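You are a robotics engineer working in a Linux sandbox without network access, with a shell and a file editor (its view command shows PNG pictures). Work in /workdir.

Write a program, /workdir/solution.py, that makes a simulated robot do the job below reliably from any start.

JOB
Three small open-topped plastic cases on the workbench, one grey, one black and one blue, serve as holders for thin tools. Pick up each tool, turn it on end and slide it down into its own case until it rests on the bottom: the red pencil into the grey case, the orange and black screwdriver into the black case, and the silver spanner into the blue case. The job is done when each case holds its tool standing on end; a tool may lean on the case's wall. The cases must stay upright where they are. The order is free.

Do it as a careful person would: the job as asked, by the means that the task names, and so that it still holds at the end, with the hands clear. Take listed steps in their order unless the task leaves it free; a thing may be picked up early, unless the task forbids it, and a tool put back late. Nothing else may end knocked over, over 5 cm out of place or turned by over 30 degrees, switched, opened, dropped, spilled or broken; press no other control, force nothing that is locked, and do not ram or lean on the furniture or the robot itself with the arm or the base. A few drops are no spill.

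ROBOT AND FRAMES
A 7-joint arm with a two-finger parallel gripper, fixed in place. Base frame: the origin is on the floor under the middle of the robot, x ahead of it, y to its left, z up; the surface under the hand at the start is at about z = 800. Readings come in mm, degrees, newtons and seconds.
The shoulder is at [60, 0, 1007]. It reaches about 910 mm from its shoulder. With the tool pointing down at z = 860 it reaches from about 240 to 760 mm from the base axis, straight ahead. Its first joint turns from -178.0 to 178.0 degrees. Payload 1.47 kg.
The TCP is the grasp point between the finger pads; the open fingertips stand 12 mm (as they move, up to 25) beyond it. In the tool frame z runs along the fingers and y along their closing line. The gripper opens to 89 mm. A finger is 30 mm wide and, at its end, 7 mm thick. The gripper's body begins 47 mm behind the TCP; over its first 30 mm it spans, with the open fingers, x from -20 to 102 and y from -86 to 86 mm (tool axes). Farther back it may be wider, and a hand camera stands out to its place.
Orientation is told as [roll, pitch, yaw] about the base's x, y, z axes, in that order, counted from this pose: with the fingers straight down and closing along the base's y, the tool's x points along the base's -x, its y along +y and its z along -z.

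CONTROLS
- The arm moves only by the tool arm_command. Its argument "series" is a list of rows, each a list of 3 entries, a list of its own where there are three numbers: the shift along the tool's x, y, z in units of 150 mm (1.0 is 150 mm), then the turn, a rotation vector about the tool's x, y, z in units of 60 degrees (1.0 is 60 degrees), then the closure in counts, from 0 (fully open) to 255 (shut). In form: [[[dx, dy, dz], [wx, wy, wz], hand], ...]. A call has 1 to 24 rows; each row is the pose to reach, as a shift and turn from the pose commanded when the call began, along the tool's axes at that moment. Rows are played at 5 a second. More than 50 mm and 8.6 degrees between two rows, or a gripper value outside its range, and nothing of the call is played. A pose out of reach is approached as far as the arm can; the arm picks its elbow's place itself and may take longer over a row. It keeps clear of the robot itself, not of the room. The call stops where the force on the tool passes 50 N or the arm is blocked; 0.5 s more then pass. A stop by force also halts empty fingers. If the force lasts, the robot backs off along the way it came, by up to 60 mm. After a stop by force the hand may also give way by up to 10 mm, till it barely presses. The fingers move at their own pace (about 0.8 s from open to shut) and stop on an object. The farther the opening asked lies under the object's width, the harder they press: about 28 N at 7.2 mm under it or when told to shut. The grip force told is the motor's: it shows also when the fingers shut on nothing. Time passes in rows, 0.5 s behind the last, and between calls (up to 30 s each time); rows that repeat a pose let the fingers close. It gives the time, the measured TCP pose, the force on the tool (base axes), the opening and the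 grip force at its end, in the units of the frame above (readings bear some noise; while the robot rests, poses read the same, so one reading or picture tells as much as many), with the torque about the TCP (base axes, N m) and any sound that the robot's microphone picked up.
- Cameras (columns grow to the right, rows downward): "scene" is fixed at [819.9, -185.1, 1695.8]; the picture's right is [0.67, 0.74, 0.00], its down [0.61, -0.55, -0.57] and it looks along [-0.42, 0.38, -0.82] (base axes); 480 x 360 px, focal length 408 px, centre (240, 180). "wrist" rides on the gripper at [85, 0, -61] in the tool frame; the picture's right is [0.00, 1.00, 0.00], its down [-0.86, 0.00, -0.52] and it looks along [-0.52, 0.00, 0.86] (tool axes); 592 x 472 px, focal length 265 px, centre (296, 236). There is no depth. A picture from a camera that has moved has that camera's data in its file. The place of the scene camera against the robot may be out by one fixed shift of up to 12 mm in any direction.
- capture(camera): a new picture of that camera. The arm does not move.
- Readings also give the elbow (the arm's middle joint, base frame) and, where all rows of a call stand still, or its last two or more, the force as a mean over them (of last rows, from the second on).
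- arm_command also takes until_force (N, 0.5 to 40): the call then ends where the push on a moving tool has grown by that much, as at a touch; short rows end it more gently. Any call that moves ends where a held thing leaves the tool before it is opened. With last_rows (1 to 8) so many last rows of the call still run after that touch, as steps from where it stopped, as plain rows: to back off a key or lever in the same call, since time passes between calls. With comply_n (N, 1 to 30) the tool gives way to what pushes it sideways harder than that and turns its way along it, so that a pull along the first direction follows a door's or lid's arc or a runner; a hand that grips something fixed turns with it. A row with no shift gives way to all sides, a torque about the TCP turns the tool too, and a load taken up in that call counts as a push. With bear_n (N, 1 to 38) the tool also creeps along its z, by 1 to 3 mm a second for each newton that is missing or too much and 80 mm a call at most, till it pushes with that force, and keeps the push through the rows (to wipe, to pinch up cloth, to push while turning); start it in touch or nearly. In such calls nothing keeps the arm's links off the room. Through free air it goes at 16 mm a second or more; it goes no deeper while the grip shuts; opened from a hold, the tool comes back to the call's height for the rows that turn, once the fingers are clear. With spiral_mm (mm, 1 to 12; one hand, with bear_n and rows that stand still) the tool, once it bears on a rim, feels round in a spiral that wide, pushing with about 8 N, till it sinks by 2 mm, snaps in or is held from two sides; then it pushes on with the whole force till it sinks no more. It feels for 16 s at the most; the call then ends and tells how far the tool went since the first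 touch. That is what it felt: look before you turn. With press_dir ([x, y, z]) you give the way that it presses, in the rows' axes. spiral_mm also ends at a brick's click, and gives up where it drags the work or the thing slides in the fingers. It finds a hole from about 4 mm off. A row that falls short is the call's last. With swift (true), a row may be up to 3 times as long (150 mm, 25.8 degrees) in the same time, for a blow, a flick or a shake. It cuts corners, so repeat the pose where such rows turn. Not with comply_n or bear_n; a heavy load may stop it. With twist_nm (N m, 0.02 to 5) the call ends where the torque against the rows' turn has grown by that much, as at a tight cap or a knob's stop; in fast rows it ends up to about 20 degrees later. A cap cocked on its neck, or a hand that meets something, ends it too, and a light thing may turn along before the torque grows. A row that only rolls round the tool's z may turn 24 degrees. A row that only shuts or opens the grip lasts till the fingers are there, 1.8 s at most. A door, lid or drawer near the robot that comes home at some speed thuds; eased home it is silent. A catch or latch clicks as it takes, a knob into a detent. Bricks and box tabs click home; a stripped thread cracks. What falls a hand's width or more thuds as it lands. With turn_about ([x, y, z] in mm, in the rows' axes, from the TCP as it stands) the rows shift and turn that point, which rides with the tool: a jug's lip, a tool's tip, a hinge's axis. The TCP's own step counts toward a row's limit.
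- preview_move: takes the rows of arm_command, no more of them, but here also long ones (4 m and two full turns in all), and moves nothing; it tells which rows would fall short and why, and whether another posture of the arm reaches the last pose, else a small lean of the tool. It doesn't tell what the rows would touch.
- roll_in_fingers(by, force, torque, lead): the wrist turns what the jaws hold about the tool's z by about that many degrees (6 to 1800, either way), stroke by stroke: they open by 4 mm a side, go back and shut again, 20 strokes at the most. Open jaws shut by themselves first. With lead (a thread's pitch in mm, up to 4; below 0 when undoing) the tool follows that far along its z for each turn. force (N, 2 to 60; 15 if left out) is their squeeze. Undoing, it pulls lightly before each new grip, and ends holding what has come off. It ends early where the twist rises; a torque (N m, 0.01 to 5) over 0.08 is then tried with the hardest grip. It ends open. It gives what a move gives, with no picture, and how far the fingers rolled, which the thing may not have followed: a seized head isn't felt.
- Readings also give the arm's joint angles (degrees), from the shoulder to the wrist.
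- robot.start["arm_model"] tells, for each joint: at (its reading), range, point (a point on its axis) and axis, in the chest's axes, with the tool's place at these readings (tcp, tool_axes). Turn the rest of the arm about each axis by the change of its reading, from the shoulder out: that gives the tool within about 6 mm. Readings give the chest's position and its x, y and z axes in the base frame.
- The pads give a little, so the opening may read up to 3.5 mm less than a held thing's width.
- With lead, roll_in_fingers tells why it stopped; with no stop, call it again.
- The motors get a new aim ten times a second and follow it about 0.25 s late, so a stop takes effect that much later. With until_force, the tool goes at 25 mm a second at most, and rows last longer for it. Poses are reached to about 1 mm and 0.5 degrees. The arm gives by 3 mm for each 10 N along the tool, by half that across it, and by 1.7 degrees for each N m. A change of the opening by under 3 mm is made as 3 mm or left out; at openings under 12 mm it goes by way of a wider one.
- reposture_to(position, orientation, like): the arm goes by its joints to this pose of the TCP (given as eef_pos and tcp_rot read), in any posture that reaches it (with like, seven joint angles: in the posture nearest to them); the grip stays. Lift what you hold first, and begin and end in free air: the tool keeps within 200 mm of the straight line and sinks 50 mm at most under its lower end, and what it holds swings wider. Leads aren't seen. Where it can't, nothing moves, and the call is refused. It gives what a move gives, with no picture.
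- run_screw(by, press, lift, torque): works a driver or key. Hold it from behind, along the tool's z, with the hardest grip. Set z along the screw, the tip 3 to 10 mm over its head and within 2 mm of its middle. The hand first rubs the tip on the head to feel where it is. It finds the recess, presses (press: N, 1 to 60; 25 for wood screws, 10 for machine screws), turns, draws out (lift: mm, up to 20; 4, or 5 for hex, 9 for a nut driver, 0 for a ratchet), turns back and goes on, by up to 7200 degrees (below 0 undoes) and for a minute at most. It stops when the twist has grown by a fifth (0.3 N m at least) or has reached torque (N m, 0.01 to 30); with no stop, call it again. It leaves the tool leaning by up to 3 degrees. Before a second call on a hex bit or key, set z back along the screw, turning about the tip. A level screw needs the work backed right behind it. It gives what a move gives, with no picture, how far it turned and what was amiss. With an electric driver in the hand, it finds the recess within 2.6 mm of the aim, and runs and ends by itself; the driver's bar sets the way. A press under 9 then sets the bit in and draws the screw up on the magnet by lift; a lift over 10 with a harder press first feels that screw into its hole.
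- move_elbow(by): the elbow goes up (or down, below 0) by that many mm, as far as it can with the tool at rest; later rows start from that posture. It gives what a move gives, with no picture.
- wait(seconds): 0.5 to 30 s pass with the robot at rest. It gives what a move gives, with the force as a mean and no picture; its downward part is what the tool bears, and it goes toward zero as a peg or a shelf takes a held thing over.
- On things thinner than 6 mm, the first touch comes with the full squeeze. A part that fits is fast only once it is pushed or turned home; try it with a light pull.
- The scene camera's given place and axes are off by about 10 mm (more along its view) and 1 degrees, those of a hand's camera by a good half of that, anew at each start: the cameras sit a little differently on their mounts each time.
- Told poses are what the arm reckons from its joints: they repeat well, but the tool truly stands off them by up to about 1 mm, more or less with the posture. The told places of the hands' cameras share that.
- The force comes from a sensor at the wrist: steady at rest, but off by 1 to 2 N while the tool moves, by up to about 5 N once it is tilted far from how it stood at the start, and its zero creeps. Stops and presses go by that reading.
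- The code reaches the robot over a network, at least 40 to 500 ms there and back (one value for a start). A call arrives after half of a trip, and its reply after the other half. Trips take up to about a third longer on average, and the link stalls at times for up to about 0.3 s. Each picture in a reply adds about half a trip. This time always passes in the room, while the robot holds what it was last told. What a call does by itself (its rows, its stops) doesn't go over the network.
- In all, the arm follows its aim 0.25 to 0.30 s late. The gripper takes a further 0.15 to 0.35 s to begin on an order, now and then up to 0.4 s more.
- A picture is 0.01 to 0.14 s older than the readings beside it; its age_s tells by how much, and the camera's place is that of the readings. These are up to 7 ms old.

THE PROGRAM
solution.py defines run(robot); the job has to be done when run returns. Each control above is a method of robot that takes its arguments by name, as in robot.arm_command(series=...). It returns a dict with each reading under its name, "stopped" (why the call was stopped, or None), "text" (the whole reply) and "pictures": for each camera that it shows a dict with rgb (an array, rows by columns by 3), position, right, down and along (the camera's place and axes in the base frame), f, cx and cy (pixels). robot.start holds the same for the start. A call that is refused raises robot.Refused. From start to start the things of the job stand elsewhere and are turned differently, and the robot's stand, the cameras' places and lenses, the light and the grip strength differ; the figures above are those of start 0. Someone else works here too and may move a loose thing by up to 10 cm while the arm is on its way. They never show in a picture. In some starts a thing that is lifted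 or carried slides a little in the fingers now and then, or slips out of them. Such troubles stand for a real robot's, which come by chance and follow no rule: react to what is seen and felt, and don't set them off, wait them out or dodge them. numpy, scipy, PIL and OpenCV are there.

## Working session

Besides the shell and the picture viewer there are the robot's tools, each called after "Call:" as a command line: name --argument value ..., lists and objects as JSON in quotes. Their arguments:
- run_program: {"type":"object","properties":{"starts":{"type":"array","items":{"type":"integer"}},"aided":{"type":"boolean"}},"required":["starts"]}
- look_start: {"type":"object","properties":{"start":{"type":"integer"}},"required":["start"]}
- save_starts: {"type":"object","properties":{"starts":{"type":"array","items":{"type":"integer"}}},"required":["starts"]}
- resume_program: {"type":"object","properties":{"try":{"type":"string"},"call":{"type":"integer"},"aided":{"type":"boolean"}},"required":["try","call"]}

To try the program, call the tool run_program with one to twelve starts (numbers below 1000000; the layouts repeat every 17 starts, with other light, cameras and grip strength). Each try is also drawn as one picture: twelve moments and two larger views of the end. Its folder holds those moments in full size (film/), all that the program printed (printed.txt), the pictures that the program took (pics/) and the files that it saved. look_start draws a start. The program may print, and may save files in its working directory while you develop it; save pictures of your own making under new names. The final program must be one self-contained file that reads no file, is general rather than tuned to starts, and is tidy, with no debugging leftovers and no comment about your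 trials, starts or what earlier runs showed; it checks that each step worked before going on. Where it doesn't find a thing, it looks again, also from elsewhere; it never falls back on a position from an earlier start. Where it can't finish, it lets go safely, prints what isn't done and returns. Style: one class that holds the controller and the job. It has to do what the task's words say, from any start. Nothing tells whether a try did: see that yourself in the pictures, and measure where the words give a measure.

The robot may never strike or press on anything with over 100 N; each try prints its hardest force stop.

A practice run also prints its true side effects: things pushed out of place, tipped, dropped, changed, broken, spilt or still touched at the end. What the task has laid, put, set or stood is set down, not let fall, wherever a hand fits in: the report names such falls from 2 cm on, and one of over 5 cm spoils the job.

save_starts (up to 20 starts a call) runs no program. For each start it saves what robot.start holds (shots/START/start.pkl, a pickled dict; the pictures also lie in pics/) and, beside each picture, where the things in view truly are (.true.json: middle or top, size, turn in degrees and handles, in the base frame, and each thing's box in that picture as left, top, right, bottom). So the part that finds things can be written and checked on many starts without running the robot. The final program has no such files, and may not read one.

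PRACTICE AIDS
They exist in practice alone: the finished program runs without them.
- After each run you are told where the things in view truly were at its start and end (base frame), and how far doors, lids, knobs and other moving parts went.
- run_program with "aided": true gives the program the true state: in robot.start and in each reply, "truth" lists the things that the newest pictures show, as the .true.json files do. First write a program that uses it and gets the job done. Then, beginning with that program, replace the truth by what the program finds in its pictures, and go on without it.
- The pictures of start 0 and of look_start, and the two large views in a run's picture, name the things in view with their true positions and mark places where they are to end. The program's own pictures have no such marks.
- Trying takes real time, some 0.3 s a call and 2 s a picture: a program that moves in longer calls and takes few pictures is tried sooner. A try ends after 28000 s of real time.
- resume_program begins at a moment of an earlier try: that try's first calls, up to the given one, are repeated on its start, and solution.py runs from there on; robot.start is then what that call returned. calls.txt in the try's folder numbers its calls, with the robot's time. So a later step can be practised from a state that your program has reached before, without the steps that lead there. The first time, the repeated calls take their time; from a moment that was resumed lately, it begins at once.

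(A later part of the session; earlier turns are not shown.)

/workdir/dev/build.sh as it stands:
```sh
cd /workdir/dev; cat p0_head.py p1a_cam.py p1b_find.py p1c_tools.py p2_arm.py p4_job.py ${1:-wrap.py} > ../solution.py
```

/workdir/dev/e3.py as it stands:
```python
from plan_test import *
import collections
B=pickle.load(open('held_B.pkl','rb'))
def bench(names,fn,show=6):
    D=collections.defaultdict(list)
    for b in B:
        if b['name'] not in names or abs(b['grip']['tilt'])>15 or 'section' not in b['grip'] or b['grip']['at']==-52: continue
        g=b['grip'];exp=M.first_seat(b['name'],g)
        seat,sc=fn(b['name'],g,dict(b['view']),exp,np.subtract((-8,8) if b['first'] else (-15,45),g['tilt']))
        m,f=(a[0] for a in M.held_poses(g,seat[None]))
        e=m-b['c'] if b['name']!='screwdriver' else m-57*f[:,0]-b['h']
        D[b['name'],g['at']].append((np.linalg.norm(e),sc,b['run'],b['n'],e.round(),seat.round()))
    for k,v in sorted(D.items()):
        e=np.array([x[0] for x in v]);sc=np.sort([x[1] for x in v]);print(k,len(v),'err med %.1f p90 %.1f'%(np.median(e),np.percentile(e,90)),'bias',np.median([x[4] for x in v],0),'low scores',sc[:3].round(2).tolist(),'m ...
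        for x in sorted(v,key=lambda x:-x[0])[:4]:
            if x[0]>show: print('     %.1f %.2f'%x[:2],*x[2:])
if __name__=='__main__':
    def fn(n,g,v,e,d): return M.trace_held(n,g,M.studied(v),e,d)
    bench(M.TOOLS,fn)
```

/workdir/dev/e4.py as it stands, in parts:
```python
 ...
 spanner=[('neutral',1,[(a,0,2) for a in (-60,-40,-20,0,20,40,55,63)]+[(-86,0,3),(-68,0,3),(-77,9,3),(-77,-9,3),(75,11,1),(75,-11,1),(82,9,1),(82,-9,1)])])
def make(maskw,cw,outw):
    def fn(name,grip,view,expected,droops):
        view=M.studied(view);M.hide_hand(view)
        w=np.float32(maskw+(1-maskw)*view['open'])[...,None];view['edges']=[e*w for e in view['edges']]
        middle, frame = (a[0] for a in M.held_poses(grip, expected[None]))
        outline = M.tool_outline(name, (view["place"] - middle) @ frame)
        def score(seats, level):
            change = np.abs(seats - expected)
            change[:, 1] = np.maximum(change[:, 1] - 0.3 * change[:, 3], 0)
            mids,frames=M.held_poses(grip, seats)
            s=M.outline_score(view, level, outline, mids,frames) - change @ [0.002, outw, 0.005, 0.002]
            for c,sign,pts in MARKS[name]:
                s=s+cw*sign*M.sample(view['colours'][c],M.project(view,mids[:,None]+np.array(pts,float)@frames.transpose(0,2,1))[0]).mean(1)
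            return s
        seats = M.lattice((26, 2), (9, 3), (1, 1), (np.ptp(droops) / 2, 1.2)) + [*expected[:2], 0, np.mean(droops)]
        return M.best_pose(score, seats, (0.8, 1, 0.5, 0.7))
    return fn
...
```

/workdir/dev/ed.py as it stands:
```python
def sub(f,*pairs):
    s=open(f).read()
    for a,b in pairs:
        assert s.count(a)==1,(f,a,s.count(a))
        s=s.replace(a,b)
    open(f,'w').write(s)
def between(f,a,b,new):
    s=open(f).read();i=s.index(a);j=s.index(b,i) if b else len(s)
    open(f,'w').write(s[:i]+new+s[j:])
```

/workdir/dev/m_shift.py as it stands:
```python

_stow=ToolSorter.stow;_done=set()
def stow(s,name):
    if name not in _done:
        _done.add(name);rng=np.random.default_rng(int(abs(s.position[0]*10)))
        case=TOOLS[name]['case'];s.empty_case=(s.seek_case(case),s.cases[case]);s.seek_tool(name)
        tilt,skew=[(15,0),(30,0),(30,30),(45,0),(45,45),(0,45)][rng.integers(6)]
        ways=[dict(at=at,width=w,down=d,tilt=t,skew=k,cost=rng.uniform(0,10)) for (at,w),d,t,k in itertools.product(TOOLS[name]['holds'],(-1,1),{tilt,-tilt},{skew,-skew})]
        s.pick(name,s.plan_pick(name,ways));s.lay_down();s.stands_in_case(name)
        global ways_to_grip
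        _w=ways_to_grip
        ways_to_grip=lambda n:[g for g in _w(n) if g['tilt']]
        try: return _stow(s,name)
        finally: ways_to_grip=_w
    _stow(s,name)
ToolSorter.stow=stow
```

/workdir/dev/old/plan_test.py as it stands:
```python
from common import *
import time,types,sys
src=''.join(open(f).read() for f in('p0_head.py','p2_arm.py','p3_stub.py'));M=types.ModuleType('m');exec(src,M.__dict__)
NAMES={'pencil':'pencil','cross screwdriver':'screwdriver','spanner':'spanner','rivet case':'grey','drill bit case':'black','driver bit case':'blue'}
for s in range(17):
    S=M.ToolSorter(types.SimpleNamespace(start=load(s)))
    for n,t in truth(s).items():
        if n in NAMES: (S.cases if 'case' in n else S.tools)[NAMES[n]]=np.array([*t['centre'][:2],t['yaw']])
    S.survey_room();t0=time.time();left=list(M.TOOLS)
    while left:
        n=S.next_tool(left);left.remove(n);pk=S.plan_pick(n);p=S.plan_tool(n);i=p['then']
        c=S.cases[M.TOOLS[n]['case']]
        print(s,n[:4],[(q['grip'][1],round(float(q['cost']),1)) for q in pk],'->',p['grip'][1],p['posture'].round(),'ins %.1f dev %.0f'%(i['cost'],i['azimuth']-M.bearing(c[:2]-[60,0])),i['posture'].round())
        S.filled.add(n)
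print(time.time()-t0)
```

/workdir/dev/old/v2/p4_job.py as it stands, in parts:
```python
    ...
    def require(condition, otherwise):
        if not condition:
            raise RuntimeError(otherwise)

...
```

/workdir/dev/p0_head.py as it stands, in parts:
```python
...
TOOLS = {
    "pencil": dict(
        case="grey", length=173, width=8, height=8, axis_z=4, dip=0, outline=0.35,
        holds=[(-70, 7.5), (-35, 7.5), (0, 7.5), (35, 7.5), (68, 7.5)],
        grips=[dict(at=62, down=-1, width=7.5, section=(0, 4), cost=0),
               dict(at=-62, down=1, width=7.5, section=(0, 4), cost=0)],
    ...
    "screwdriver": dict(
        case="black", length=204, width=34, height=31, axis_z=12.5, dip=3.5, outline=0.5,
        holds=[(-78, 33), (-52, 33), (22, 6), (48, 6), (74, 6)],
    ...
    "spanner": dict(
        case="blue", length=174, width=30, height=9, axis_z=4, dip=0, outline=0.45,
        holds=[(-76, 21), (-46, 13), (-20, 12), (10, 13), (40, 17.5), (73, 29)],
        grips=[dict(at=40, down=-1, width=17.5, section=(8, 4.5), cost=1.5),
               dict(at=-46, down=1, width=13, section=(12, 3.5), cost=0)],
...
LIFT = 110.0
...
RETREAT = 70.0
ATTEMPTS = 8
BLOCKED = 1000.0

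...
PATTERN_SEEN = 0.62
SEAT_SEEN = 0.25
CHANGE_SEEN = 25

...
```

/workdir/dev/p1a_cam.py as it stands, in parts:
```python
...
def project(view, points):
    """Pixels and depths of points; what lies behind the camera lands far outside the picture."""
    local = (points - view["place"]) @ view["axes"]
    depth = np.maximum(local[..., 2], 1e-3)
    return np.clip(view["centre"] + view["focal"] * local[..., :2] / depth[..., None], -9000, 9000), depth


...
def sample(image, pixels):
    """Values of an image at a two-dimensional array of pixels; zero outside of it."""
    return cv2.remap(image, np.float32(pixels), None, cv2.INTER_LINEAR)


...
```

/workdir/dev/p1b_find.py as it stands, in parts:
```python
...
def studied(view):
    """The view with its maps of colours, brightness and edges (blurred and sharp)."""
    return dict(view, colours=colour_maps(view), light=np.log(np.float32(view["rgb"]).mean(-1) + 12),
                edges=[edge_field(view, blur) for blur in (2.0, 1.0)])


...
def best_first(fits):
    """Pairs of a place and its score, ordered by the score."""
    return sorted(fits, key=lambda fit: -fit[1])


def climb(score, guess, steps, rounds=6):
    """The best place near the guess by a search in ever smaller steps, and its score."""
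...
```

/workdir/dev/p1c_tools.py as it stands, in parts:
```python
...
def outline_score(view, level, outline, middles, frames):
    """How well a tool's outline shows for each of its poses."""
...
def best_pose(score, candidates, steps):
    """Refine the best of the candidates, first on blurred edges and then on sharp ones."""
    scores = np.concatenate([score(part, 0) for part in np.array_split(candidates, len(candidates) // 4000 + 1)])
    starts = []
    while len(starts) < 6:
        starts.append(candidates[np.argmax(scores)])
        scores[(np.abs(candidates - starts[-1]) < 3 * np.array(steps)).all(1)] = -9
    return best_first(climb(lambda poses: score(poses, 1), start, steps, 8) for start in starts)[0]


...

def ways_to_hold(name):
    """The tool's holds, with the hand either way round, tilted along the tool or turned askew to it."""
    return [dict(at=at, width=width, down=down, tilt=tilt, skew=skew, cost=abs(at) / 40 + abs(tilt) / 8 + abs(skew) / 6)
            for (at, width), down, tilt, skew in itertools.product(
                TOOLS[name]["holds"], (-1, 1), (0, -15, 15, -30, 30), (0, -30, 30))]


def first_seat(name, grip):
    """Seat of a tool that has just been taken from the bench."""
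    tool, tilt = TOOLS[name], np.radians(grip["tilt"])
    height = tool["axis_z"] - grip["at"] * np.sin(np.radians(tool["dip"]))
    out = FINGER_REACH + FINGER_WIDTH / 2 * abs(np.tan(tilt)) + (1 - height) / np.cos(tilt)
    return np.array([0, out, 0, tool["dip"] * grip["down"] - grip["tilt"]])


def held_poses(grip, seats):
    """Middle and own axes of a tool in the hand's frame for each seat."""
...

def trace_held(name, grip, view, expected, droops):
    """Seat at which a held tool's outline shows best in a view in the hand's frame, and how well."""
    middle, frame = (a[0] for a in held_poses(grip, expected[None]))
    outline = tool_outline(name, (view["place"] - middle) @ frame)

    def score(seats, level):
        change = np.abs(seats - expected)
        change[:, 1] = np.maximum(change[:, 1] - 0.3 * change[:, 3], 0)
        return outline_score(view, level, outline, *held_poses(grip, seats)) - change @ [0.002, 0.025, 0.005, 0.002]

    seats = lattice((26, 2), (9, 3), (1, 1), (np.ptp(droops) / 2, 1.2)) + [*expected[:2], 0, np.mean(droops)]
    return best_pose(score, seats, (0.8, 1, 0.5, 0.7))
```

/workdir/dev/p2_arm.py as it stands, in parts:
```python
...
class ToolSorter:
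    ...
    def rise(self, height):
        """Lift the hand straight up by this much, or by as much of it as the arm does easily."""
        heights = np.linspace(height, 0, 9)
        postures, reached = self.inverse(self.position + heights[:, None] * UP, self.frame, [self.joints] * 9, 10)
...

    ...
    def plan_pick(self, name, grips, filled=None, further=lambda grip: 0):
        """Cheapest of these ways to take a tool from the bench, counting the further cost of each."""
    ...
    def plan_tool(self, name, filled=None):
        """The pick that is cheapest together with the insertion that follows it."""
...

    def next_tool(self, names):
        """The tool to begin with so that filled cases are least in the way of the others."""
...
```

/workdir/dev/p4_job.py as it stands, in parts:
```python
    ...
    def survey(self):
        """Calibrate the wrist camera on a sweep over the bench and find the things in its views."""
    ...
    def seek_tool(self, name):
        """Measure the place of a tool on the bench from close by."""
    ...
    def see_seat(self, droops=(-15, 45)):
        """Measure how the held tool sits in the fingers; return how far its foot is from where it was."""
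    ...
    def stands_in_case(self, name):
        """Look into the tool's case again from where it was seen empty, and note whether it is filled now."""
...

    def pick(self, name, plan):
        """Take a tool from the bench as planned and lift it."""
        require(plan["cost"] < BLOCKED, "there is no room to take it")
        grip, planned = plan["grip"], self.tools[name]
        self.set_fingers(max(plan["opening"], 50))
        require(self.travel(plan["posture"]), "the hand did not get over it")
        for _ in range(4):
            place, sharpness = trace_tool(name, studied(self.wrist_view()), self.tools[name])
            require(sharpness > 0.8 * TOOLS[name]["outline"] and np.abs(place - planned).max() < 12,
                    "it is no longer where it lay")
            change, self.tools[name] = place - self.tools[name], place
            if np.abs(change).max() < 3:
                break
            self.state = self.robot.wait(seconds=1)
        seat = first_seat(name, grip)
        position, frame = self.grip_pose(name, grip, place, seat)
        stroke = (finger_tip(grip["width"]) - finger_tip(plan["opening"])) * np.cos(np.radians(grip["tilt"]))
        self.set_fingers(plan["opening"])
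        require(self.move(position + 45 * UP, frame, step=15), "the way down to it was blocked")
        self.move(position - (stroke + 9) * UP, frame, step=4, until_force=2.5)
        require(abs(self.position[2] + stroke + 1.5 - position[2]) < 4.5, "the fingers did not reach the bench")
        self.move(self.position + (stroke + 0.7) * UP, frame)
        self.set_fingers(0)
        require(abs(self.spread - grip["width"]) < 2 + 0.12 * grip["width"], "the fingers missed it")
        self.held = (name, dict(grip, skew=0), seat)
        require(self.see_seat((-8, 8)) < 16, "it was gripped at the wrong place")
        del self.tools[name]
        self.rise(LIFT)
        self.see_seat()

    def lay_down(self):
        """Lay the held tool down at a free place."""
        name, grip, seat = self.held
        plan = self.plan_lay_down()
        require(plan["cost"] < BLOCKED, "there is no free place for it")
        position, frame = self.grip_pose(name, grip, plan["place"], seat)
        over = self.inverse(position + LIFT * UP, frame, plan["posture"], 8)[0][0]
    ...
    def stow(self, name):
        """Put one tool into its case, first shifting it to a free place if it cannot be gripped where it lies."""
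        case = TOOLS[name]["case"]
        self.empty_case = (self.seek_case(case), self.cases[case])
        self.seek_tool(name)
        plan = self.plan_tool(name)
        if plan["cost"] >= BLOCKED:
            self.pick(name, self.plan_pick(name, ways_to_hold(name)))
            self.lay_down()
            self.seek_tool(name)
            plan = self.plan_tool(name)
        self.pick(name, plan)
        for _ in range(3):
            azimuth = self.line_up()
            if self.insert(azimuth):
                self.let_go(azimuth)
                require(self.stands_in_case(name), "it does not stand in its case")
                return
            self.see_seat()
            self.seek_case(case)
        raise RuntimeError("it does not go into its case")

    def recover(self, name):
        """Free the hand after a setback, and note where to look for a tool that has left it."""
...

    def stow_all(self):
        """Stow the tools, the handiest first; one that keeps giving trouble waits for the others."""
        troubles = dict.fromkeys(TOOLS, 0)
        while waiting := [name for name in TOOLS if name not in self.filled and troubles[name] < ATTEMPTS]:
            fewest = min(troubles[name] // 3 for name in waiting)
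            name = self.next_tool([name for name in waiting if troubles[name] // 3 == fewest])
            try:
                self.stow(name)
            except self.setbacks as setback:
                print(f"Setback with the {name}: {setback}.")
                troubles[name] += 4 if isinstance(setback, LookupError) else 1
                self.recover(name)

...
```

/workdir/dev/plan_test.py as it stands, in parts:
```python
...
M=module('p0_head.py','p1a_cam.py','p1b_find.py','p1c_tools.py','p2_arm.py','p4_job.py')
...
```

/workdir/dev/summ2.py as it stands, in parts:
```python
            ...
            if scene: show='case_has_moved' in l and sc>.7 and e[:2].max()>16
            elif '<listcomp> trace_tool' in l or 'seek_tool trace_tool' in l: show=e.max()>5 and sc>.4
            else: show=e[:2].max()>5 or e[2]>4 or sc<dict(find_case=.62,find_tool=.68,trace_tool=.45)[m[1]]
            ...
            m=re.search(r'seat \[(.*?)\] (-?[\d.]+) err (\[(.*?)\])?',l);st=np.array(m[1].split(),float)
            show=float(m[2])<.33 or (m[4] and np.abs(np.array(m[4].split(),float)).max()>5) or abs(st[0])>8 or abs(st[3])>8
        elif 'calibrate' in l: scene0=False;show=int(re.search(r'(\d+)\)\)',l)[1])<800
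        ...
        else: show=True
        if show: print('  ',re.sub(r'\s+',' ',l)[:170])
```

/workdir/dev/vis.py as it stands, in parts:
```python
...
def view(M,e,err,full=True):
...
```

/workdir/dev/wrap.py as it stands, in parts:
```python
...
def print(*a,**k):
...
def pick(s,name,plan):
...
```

```bash
cd /workdir/dev; python - <<'E'
from e3 import *
ims=[]
for r,n in (('start104',49),('start105',61),('start113',113),('start111',119),('start117',161),('start107',69),('start109',98),('start114',52)):
    b=[b for b in B if b['run']==r and b['n']==n][0];v=M.studied(b['view'])
    x=(255,345) if b['name']=='screwdriver' else (225,375)
    a=np.uint8(255*(v['rgb']/255)**.6)[130:,x[0]:x[1]];c=np.uint8(255*np.dstack([v['colours']['orange'],v['colours']['neutral']*.5,v['colours']['neutral']*.5]))[130:,x[0]:x[1]]
    ims.append(np.vstack([a,c]))
cv2.imwrite('/workdir/view/a.png',cv2.resize(np.hstack(ims)[...,::-1],None,fx=1.5,fy=1.5))
E
```

```text
(no output)
```

View /workdir/view/a.png

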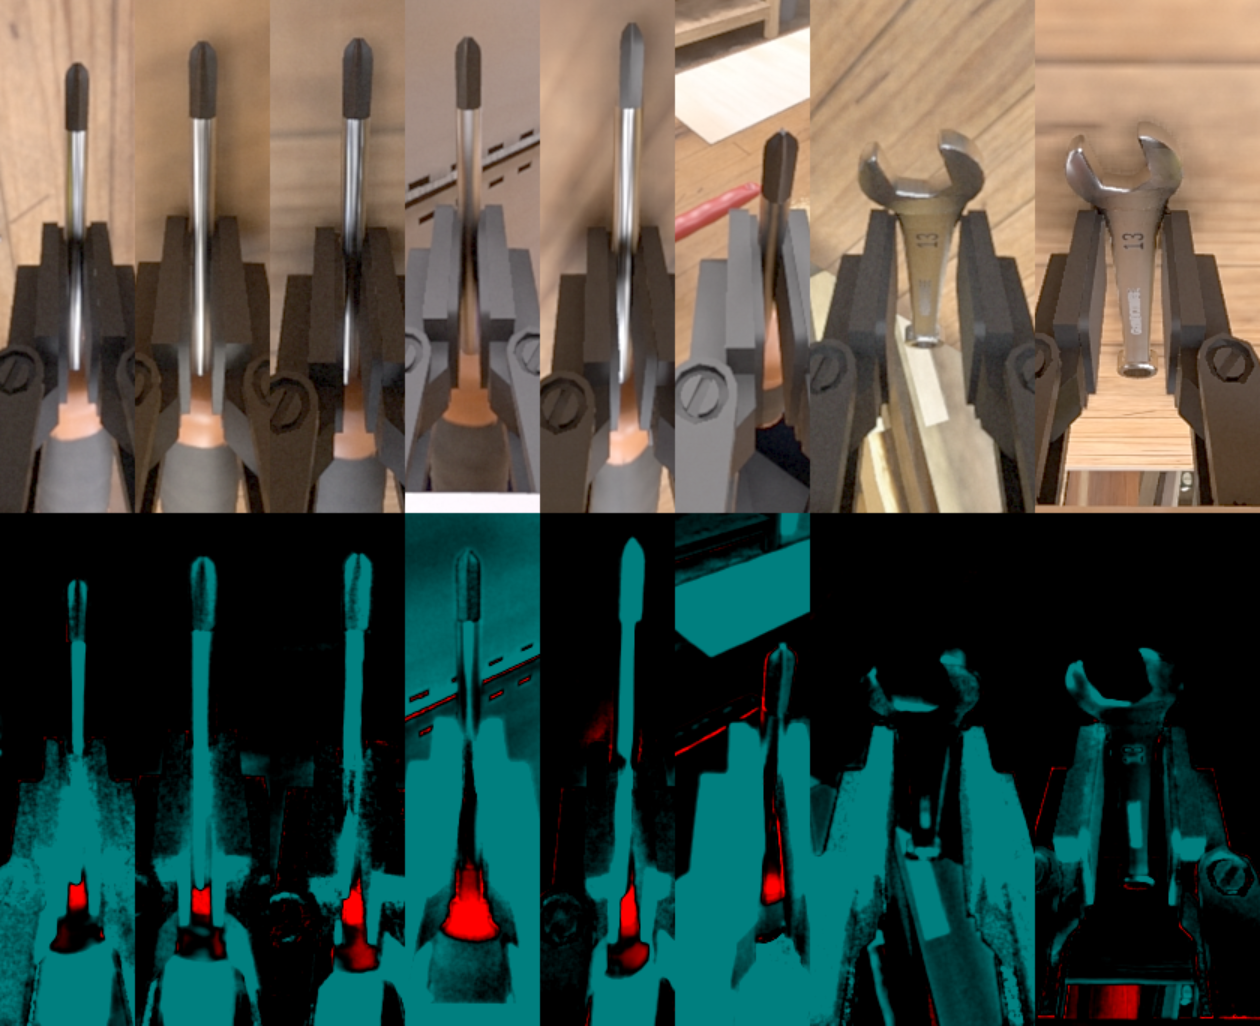

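```bash
cd /workdir/dev; python - <<'E'
from ed import *
between('e4.py','MARKS=','def make',"""MARKS=dict(screwdriver=[('neutral',-1,[(-5,0,11),(-11,0,12.5),(-16,0,12),(-21,0,12)]),('neutral',1,[(-28,0,12.5),(-36,0,14),(-48,0,16),(-62,0,16)])],pencil=[],spanner=[])
def best_pose(score, candidates, steps,n):
    scores = np.concatenate([score(part, 0) for part in np.array_split(candidates, len(candidates) // 4000 + 1)])
    starts = []
    while len(starts) < n:
        starts.append(candidates[np.argmax(scores)])
        scores[(np.abs(candidates - starts[-1]) < 3 * np.array(steps)).all(1)] = -9
    return M.best_first(M.climb(lambda poses: score(poses, 1), start, steps, 8) for start in starts)[0]
""")
sub('e4.py',('def make(maskw,cw,outw):','def make(maskw,cw,outw,n=6,al=.002):'),('M.best_pose(score, seats, (0.8, 1, 0.5, 0.7))','best_pose(score, seats, (0.8, 1, 0.5, 0.7),n)'),('[0.002, outw','[al, outw'))
E
(python e4.py screwdriver "[(1,.2,.025,12),(.4,.2,.025,12),(.4,.2,.012,12),(.6,.12,.012,20)]" > /tmp/a.txt &  python e4.py spanner,pencil "[(1,0,.025,20),(.4,0,.012,20),(.4,0,.012,20,.004)]" > /tmp/b.txt; wait); cat /tmp/a.txt /tmp/b.txt
```

```text
--- (1, 0.2, 0.025, 12)
('screwdriver', 38) 65 err med 2.1 p90 3.4 bias [ 0.  0. -1.] low scores [0.4, 0.42, 0.42] med 0.56
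     17.0 0.44 start107 69 [-11.   1. -13.] [-20.  19.   1.   8.]
     6.8 0.42 start117 226 [-0. -1.  7.] [ 5. 16. -1.  0.]
--- (0.4, 0.2, 0.025, 12)
('screwdriver', 38) 65 err med 2.2 p90 3.5 bias [ 0.  0. -1.] low scores [0.33, 0.35, 0.37] med 0.48
     14.3 0.35 start107 69 [ -3.  -1. -14.] [-14.  12.  -0.  12.]
     6.6 0.38 start117 226 [-0. -1.  7.] [ 5. 16. -1.  0.]
     6.5 0.39 start117 204 [-1. -1.  6.] [ 6. 15. -1.  0.]
--- (0.4, 0.2, 0.012, 12)
('screwdriver', 38) 65 err med 2.2 p90 3.5 bias [1. 0. 0.] low scores [0.33, 0.35, 0.38] med 0.49
     24.1 0.46 start107 128 [ -1.  -0. -24.] [-7. 10.  0. -2.]
     21.2 0.52 start116 164 [ -3.   0. -21.] [-3. 11.  0.  5.]
     14.3 0.35 start107 69 [ -3.  -1. -14.] [-14.  12.  -0.  12.]
--- (0.6, 0.12, 0.012, 20)
('screwdriver', 38) 65 err med 2.2 p90 3.3 bias [1. 0. 0.] low scores [0.31, 0.32, 0.35] med 0.49
     21.5 0.31 start107 69 [19. -0. -9.] [ 7. 13.  0. 18.]
     21.2 0.48 start116 164 [ -3.   0. -21.] [-3. 11.  0.  5.]
--- (1, 0, 0.025, 20)
('pencil', -62) 23 err med 3.1 p90 4.9 bias [ 2.  1. -2.] low scores [0.55, 0.64, 0.66] med 0.73
     6.9 0.85 start111 48 [ 7. -1.  0.] [ 2. 22.  1. -0.]
('pencil', 62) 30 err med 2.0 p90 2.8 bias [ 1.  0. -1.] low scores [0.58, 0.66, 0.68] med 0.81
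('spanner', -46) 18 err med 2.3 p90 3.1 bias [-1.5  0.   0. ] low scores [0.52, 0.53, 0.54] med 0.59
('spanner', 40) 38 err med 2.3 p90 4.4 bias [ 0.  0. -1.] low scores [0.45, 0.5, 0.51] med 0.65
--- (0.4, 0, 0.012, 20)
('pencil', -62) 23 err med 3.9 p90 6.1 bias [ 3.  0. -2.] low scores [0.51, 0.52, 0.58] med 0.67
     7.1 0.79 start111 48 [ 7. -1.  0.] [ 2. 22.  1. -0.]
     6.7 0.52 start116 107 [ 5.  2. -4.] [ 5. 22.  2. 16.]
     6.3 0.75 start114 147 [ 6.  1. -3.] [ 4. 18.  1.  1.]
('pencil', 62) 30 err med 2.5 p90 4.9 bias [ 2.  0. -1.] low scores [0.55, 0.58, 0.63] med 0.72
     7.3 0.55 start105 28 [-6.  0.  4.] [-6. 28.  0. -2.]
     6.6 0.74 start115 146 [ 5. -2. -4.] [ 5. 17. -2.  1.]
('spanner', -46) 18 err med 2.0 p90 3.1 bias [-1.  0.  0.] low scores [0.47, 0.5, 0.51] med 0.57
     7.5 0.50 start105 169 [ 6. -1. -4.] [ 6. 14.  1.  5.]
('spanner', 40) 38 err med 2.7 p90 4.5 bias [ 0.  0. -1.] low scores [0.43, 0.47, 0.52] med 0.63
     8.6 0.47 start109 102 [ 6. -1. -6.] [ 7. 24. -2. 25.]
     8.2 0.53 start106 109 [-7. -1.  4.] [-4. 30. -1. -3.]
--- (0.4, 0, 0.012, 20, 0.004)
('pencil', -62) 23 err med 3.7 p90 5.1 bias [ 3.  0. -2.] low scores [0.5, 0.51, 0.58] med 0.67
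     7.1 0.78 start111 48 [ 7. -1.  0.] [ 2. 22.  1. -0.]
('pencil', 62) 30 err med 2.3 p90 4.5 bias [ 1.  0. -1.] low scores [0.53, 0.58, 0.62] med 0.72
     7.3 0.53 start105 28 [-6.  0.  4.] [-6. 28.  0. -2.]
('spanner', -46) 18 err med 1.7 p90 2.7 bias [-1.5  0.   0. ] low scores [0.47, 0.5, 0.51] med 0.57
('spanner', 40) 38 err med 2.6 p90 4.2 bias [-0.5  0.  -1. ] low scores [0.43, 0.47, 0.52] med 0.63
```

```bash
cd /workdir/dev; python - <<'E'
from ed import *
sub('p1c_tools.py',('while len(starts) < 6:','while len(starts) < 18:'),
('''        return outline_score(view, level, outline, *held_poses(grip, seats)) - change @ [0.002, 0.025, 0.005, 0.002]
''','''        poses = held_poses(grip, seats)
        collar = collar_score(view, *poses) if name == "screwdriver" else 0
        return outline_score(view, level, outline, *poses) + 0.2 * collar - change @ [0.002, 0.025, 0.005, 0.002]
'''),
('''def trace_held(''','''def collar_score(view, middles, frames):
    """How well the screwdriver's orange collar and the dark rubber behind it show for each pose."""
    marks = np.array([(-5, 0, 11), (-11, 0, 12.5), (-16, 0, 12), (-21, 0, 12),
                      (-28, 0, 12.5), (-36, 0, 14), (-48, 0, 16), (-62, 0, 16)])
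    neutral = sample(view["colours"]["neutral"], project(view, middles[:, None] + marks @ frames.transpose(0, 2, 1))[0])
    return neutral[:, 4:].mean(1) - neutral[:, :4].mean(1)


def trace_held('''))
between('p1c_tools.py','def ways_to_hold','def first_seat','''def ways_to_hold(name):
    """The tool's holds, with the hand either way round, tilted along the tool or turned askew to it."""
    return [dict(at=at, width=width, down=down, tilt=tilt, skew=skew,
                 cost=abs(at - TOOLS[name]["balance"]) / 30 + (tilt / 14) ** 2 + abs(skew) / 3)
            for (at, width), down, tilt, skew in itertools.product(
                TOOLS[name]["holds"], (-1, 1), (0, -15, 15, -30, 30, -42, 42), (0, -25, 25))]


''')
sub('p0_head.py',('axis_z=12.5, dip=3.5, outline=0.5,','axis_z=13.5, dip=2, balance=-40, outline=0.5,'),('dip=0, outline=0.35','dip=0, balance=0, outline=0.35'),('dip=0, outline=0.45','dip=0, balance=10, outline=0.45'),
('(-20, 12), (10, 13), (40, 17.5)','(-20, 13.3), (10, 15), (40, 18)'),('width=17.5','width=18'),('ATTEMPTS = 8\n','ATTEMPTS = 4\nROUNDS = 2\n'),('CHANGE_SEEN = 25','CHANGE_SEEN = 20'),('SEAT_SEEN = 0.25','SEAT_SEEN = 0.3'))
sub('p4_job.py',('''        self.held = (name, dict(grip, skew=0), seat)
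        require(self.see_seat((-8, 8)) < 16, "it was gripped at the wrong place")
        del self.tools[name]
        self.rise(LIFT)
        self.see_seat()
''','''        self.held = (name, dict(grip, skew=0), seat)
        del self.tools[name]
'''),
('''    def pick(self, name, plan):
        """Take a tool from the bench as planned and lift it."""
        require(plan["cost"] < BLOCKED, "there is no room to take it")
''','''    def pick(self, name, plan):
        """Close the fingers on a tool on the bench as planned."""
        if plan["cost"] >= BLOCKED:
            raise LookupError("no way to take it was found")
'''),
('''            self.lay_down()
            self.seek_tool(name)
            plan = self.plan_tool(name)
        self.pick(name, plan)
''','''            self.rise(LIFT)
            self.lay_down()
            self.seek_tool(name)
            plan = self.plan_tool(name)
        self.pick(name, plan)
        require(self.see_seat((-8, 8)) < 16, "it was gripped at the wrong place")
        self.rise(LIFT)
        self.see_seat()
'''))
between('p4_job.py','    def stow_all',None,'''    def attempt(self, name):
        """Stow one tool, beginning anew after each setback unless it is lost or out of reach."""
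        for _ in range(ATTEMPTS):
            try:
                self.stow(name)
            except self.setbacks as setback:
                print(f"Setback with the {name}: {setback}.")
                self.recover(name)
                if isinstance(setback, LookupError):
                    return
            if name in self.filled:
                return

    def work(self):
        """Stow the tools, the handiest first, come back to those that gave trouble, and tell how the job stands."""
        try:
            self.survey()
            for _ in range(ROUNDS):
                waiting = [name for name in TOOLS if name not in self.filled]
                while waiting:
                    name = self.next_tool(waiting)
                    waiting.remove(name)
                    self.attempt(name)
        except self.setbacks as setback:
            print(f"Stopping: {setback}.")
        for name, tool in TOOLS.items():
            print(f"The {name} {'stands' if name in self.filled else 'is NOT'} in the {tool['case']} case.")
''')
sub('m_shift.py',('[(15,0),(30,0),(30,30),(45,0),(45,45),(0,45)]','[(42,0),(30,0),(30,25),(42,0),(42,25),(0,25)]'),('s.plan_pick(name,ways));s.lay_down();s.stands_in_case(name)','s.plan_pick(name,ways));s.rise(LIFT);s.lay_down();s.stands_in_case(name)'))
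sub('summ2.py',("elif '<listcomp> trace_tool' in l or 'seek_tool trace_tool' in l: show=e.max()>5 and sc>.4","elif 'seek_tool trace_tool' in l: show=e.max()>5 and sc>.72"),("or abs(st[0])>8 or abs(st[3])>8","or abs(st[0])>8 or abs(st[3])>19"),("show=float(m[2])<.33","show=float(m[2])<.38"),
("        if show: print","        if show and 'PICK' in l: l=l.replace(\"'\",'')\n        if show: print"))
E
python e3.py; sh build.sh "wrap.py m_shift.py"
```

```text
('pencil', -62) 23 err med 3.1 p90 4.9 bias [ 2.  1. -2.] low scores [0.55, 0.64, 0.66] med 0.73
     6.9 0.85 start111 48 [ 7. -1.  0.] [ 2. 22.  1. -0.]
('pencil', 62) 30 err med 1.9 p90 2.8 bias [ 0.5  0.  -1. ] low scores [0.58, 0.66, 0.68] med 0.81
('screwdriver', 38) 65 err med 2.1 p90 3.2 bias [ 1.  0. -1.] low scores [0.41, 0.43, 0.44] med 0.60
     24.9 0.43 start107 69 [ 10.  -0. -23.] [ 1. 13.  0.  8.]
     21.1 0.60 start116 164 [ -3.   0. -21.] [-3. 11.  0.  5.]
('spanner', -46) 18 err med 2.3 p90 2.9 bias [-2.  0.  0.] low scores [0.52, 0.53, 0.54] med 0.59
('spanner', 40) 38 err med 2.2 p90 4.3 bias [ 0.  0. -1.] low scores [0.45, 0.5, 0.51] med 0.65
```

Call:
run_program --starts '[118,119,120,121]' --aided true

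```text
start 118: the program ran to its end; ended at 354 s after 191 calls; force stops 1, the hardest at 50 N; side effects: none; picture: runs/011_start118/film.png
truly, at the start (base frame, mm): pencil middle [397.0, -175.0, 804.0], turned -176.0 degrees; rivet case middle [525.0, -512.0, 865.0], turned 175.0 degrees; cross screwdriver middle [352.0, -388.0, 815.0], turned -175.0 degrees; drill bit case middle [718.0, -147.0, 853.0], turned -169.0 degrees; spanner middle [372.0, -523.0, 804.0], turned -137.0 degrees; driver bit case middle [560.0, -278.0, 855.0], turned 96.0 degrees
truly, at the end (base frame, mm): pencil middle [304.0, -269.0, 804.0], turned -120.0 degrees; rivet case middle [525.0, -512.0, 865.0], turned 175.0 degrees; cross screwdriver middle [297.0, -404.0, 815.0], turned -96.0 degrees; drill bit case middle [718.0, -147.0, 853.0], turned -169.0 degrees; spanner middle [586.0, -287.0, 890.0], turned -7.0 degrees; driver bit case middle [560.0, -278.0, 855.0], turned 96.0 degrees

start 119: the program ran to its end; ended at 399 s after 205 calls; force stops 0; side effects: none; picture: runs/011_start119/film.png
truly, at the start (base frame, mm): pencil middle [508.0, 484.0, 804.0], turned 166.0 degrees; rivet case middle [660.0, -52.0, 865.0], turned -81.0 degrees; cross screwdriver middle [332.0, 336.0, 815.0], turned -38.0 degrees; drill bit case middle [484.0, 170.0, 853.0], turned -84.0 degrees; spanner middle [543.0, -61.0, 804.0], turned 77.0 degrees; driver bit case middle [614.0, 360.0, 855.0], turned -73.0 degrees
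truly, at the end (base frame, mm): pencil middle [687.0, -35.0, 890.0], turned -129.0 degrees; rivet case middle [661.0, -51.0, 865.0], turned -83.0 degrees; cross screwdriver middle [504.0, 156.0, 906.0], turned -37.0 degrees; drill bit case middle [484.0, 170.0, 853.0], turned -84.0 degrees; spanner middle [644.0, 358.0, 890.0], turned -29.0 degrees; driver bit case middle [614.0, 360.0, 855.0], turned -73.0 degrees; feeder jar middle [766.0, -30.0, 886.0], turned 180.0 degrees; feeder jar middle [867.0, 22.0, 886.0], turned 180.0 degrees; feeder jar lid middle [766.0, -30.0, 807.0], turned 180.0 degrees; feeder jar lid middle [867.0, 22.0, 807.0], turned 180.0 degrees; extension cord middle [834.0, -394.0, 1145.0]
truly, parts that move: orange bar clamp sliding jaw slides from 576 (shut) to -131 (open) mm: -0.3 at the start, -0.3 to -0.3 on the way, -0.3 at the end; orange bar clamp screw handle turns from 0 (shut) to 360 (open) degrees: -0 at the start, -0 to -0 on the way, -0 at the end; orange bar clamp sliding jaw slides from 631 (shut) to -147 (open) mm: -0.3 at the start, -0.3 to -0.3 on the way, -0.3 at the end

start 120: the program ran to its end; ended at 370 s after 208 calls; force stops 0; side effects: none; picture: runs/011_start120/film.png
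truly, at the start (base frame, mm): pencil middle [221.0, 506.0, 804.0], turned -90.0 degrees; rivet case middle [713.0, 418.0, 865.0], turned -155.0 degrees; cross screwdriver middle [503.0, 472.0, 815.0], turned 24.0 degrees; drill bit case middle [356.0, 605.0, 853.0], turned 37.0 degrees; spanner middle [590.0, 286.0, 804.0], turned 102.0 degrees; driver bit case middle [549.0, 663.0, 855.0], turned -130.0 degrees
truly, at the end (base frame, mm): rivet case middle [713.0, 418.0, 865.0], turned -155.0 degrees; cross screwdriver middle [359.0, 635.0, 905.0], turned -92.0 degrees; drill bit case middle [357.0, 617.0, 853.0], turned 37.0 degrees; spanner middle [540.0, 689.0, 890.0], turned -77.0 degrees; driver bit case middle [549.0, 663.0, 855.0], turned -130.0 degrees

start 121: the program ran to its end; ended at 410 s after 205 calls; force stops 0; side effects: none; picture: runs/011_start121/film.png
truly, at the start (base frame, mm): pencil middle [160.0, 552.0, 804.0], turned -10.0 degrees; rivet case middle [601.0, 455.0, 865.0], turned -153.0 degrees; cross screwdriver middle [247.0, 389.0, 815.0], turned -127.0 degrees; drill bit case middle [321.0, 696.0, 853.0], turned 93.0 degrees; spanner middle [469.0, 284.0, 804.0], turned 118.0 degrees; driver bit case middle [363.0, 530.0, 855.0], turned 133.0 degrees
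truly, at the end (base frame, mm): pencil middle [624.0, 437.0, 890.0], turned 163.0 degrees; rivet case middle [602.0, 456.0, 865.0], turned -153.0 degrees; cross screwdriver middle [340.0, 714.0, 906.0], turned 44.0 degrees; drill bit case middle [321.0, 696.0, 853.0], turned 93.0 degrees; spanner middle [372.0, 554.0, 887.0], turned -93.0 degrees; driver bit case middle [363.0, 530.0, 855.0], turned 133.0 degrees; feeder jar middle [775.0, 450.0, 886.0], turned -135.0 degrees
```

```bash
cd /workdir/dev; python summ2.py 011 | awk '/^==/{n=0} {n++; if(n<=20)print}'
```

```text
== 011_start118 time 353.5 calls 191 span:2/1 span:362/85 scre:33/0 penc:190/18 feet ['6.1'] grips ['scre38', 'span40']
    PICK 18 spanner {at: 10, down: -1, tilt: 42, skew: 0} 1.3
    PICK 44 spanner {at: -46, down: 1, tilt: -15, skew: 0} 6.5
   Setback with the spanner: the fingers missed it.
    77 see_seat trace_held spanner 40 seat [10.6 21.3 0.4 -3.2] 0.42 err [ 9.8 -0. -3.4] tilt 1 w 18.0
    PICK 103 screwdriver {at: 48, down: -1, tilt: 42, skew: -25} 1.8
    PICK 133 screwdriver {at: 38, down: -1, tilt: 15, skew: 0} 7.6
   Setback with the screwdriver: it was not brought to its case.
    PICK 157 pencil {at: -35, down: 1, tilt: 42, skew: 0} 1.5
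    ! 165 arm_command 303.2 ['pick', 'pick', 'stow'] ['stops so far: 1, the hardest at 50 N', 'stopped in row 14: the force on the tool passed its limit at 50 N (the reading
    182 seek_tool trace_tool pencil err [ -3.9 -9.8 179.9] 0.74
    PICK 182 pencil {at: 62, down: -1, tilt: -15, skew: 0} 7.9
   Setback with the pencil: the fingers did not reach the bench.
== 011_start119 time 399.0 calls 205 span:367/81 scre:0/0 scre:1218/82 penc:0/18 penc:136/87 feet ['6.0', '10.0', '11.7'] grips ['penc-62', 'scre38', 'span40']
    PICK 18 spanner {at: 10, down: -1, tilt: 42, skew: -25} 0.8
   Setback with the spanner: the fingers missed it.
    PICK 70 screwdriver {at: 22, down: 1, tilt: 42, skew: 0} 3.0
    PICK 93 screwdriver {at: 38, down: -1, tilt: -15, skew: 0} 6.5
    ! 105 arm_command 207.1 ['rise', 'stow', 'stow'] ['stopped in row 5: the held thing left the tool; the commanded pose is now the measured one']
   Setback with the screwdriver: it slipped out of the fingers.
    113 seek_tool find_tool screwdriver err [0.5 6.9 0.8] 0.86
    PICK 147 pencil {at: 68, down: 1, tilt: -30, skew: 0} 9.0
    152 pick trace_tool pencil err [ 1.5 -0.1 -0.9] 0.33
    PICK 174 pencil {at: -62, down: 1, tilt: -15, skew: 0} 7.3
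    185 see_seat trace_held pencil -62 seat [ 4.8 22. 0.1 16.1] 0.80 err [ 6.8 0.3 -4.2] tilt 16 w 7.5
    187 see_seat trace_held pencil -62 seat [ 5.8 21.9 0.2 16.3] 0.81 err [ 7.8 0.1 -4.7] tilt 16 w 7.5
    192 see_seat trace_held pencil -62 seat [ 5.5 22.6 0.7 15.8] 0.86 err [ 6.8 1.3 -4.7] tilt 89 w 7.5
== 011_start120 time 369.8 calls 208 span:457/81 penc:0/0 penc:174/83 scre:0/0 scre:1157/93 feet ['2.4', '5.0', '5.1'] grips ['penc62', 'scre38', 'span-46']
    PICK 17 spanner {at: -20, down: 1, tilt: 30, skew: 25} 0.4
   Setback with the spanner: the fingers missed it.
    PICK 71 pencil {at: 35, down: 1, tilt: 42, skew: 0} 3.0
    PICK 96 pencil {at: 62, down: -1, tilt: -15, skew: 0} 6.2
    105 see_seat trace_held pencil 62 seat [-1.3 24. -1.4 4.5] 0.35 err [ -3.1 -3.1 -13.5] tilt 3 w 7.2
   Setback with the pencil: it was gripped at the wrong place.
    117 seek_tool trace_tool pencil err [ 9.5 -7.2 179.7] 0.74
    PICK 153 screwdriver {at: -78, down: -1, tilt: 30, skew: -25} 0.1
    PICK 176 screwdriver {at: 38, down: -1, tilt: -15, skew: 0} 6.3
    193 see_seat trace_held screwdriver 38 seat [-1.8 13.1 1.2 4.8] 0.59 err [ 0.2 0.9 -8.4] tilt 92 w 6.0
    195 see_seat trace_held screwdriver 38 seat [-2.1 13.1 1. 4.8] 0.73 err [-0.3 1.1 -8.5] tilt 101 w 6.0
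== 011_start121 time 409.3 calls 205 scre:1707/81 penc:181/83 span:2/1 span:287/84 feet ['10.7', '7.3', '3.2'] grips ['penc-62', 'scre38', 'span-46']
    PICK 19 screwdriver {at: 22, down: 1, tilt: 42, skew: 0} 2.3
    ! 31 reposture_to 65.5 ['follow', '<genexpr>', 'travel'] ['stopped: the held thing left the tool; the commanded pose is now the measured one']
   Setback with the screwdriver: it slipped out of the fingers.
    40 seek_tool find_tool screwdriver err [ 2.4 2.1 -4.6] 0.77
    PICK 79 pencil {at: 68, down: -1, tilt: 42, skew: 25} 3.6
    ! 88 arm_command 176.9 ['rise', 'stow', 'attempt'] ['stopped in row 7: the held thing left the tool; the commanded pose is now the measured one']
   Setback with the pencil: it slipped out of the fingers.
   Setback with the pencil: the fingers missed it.
    PICK 151 spanner {at: -46, down: 1, tilt: 42, skew: 0} 0.5
    PICK 176 spanner {at: -46, down: 1, tilt: 15, skew: 0} 6.7
```

```bash
cd /workdir; ls; ls dev; wc -l dev/p*.py; cat dev/build.sh
```

```text
dev
pics
runs
shots
solution.py
start0
view
__pycache__
a1.py
a2.py
a3.py
a4.py
a5.py
b1.py
b2.py
b3.py
b4.py
b5.py
b6.py
b7.py
b8.py
b9.py
bench_T.pkl
build.sh
c1.py
c2.py
cal.pkl
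common.py
d1.py
d2.py
d3.py
d4.py
d5.py
d6.py
d7.py
d8.py
d9.py
e1.py
e2.py
e3.py
e4.py
ed.py
explib.py
held_B.pkl
m_shift.py
old
p0_head.py
p1a_cam.py
p1b_find.py
p1c_tools.py
p2_arm.py
p3_stub.py
p4_aided.py
p4_job.py
plan_test.py
replay.py
summ1.py
summ2.py
tile.py
vis.py
wrap.py
  167 dev/p0_head.py
  107 dev/p1a_cam.py
  141 dev/p1b_find.py
  224 dev/p1c_tools.py
  430 dev/p2_arm.py
    6 dev/p3_stub.py
   86 dev/p4_aided.py
  320 dev/p4_job.py
   24 dev/plan_test.py
 1505 total
cd /workdir/dev; cat p0_head.py p1a_cam.py p1b_find.py p1c_tools.py p2_arm.py p4_job.py ${1:-wrap.py} > ../solution.py
```

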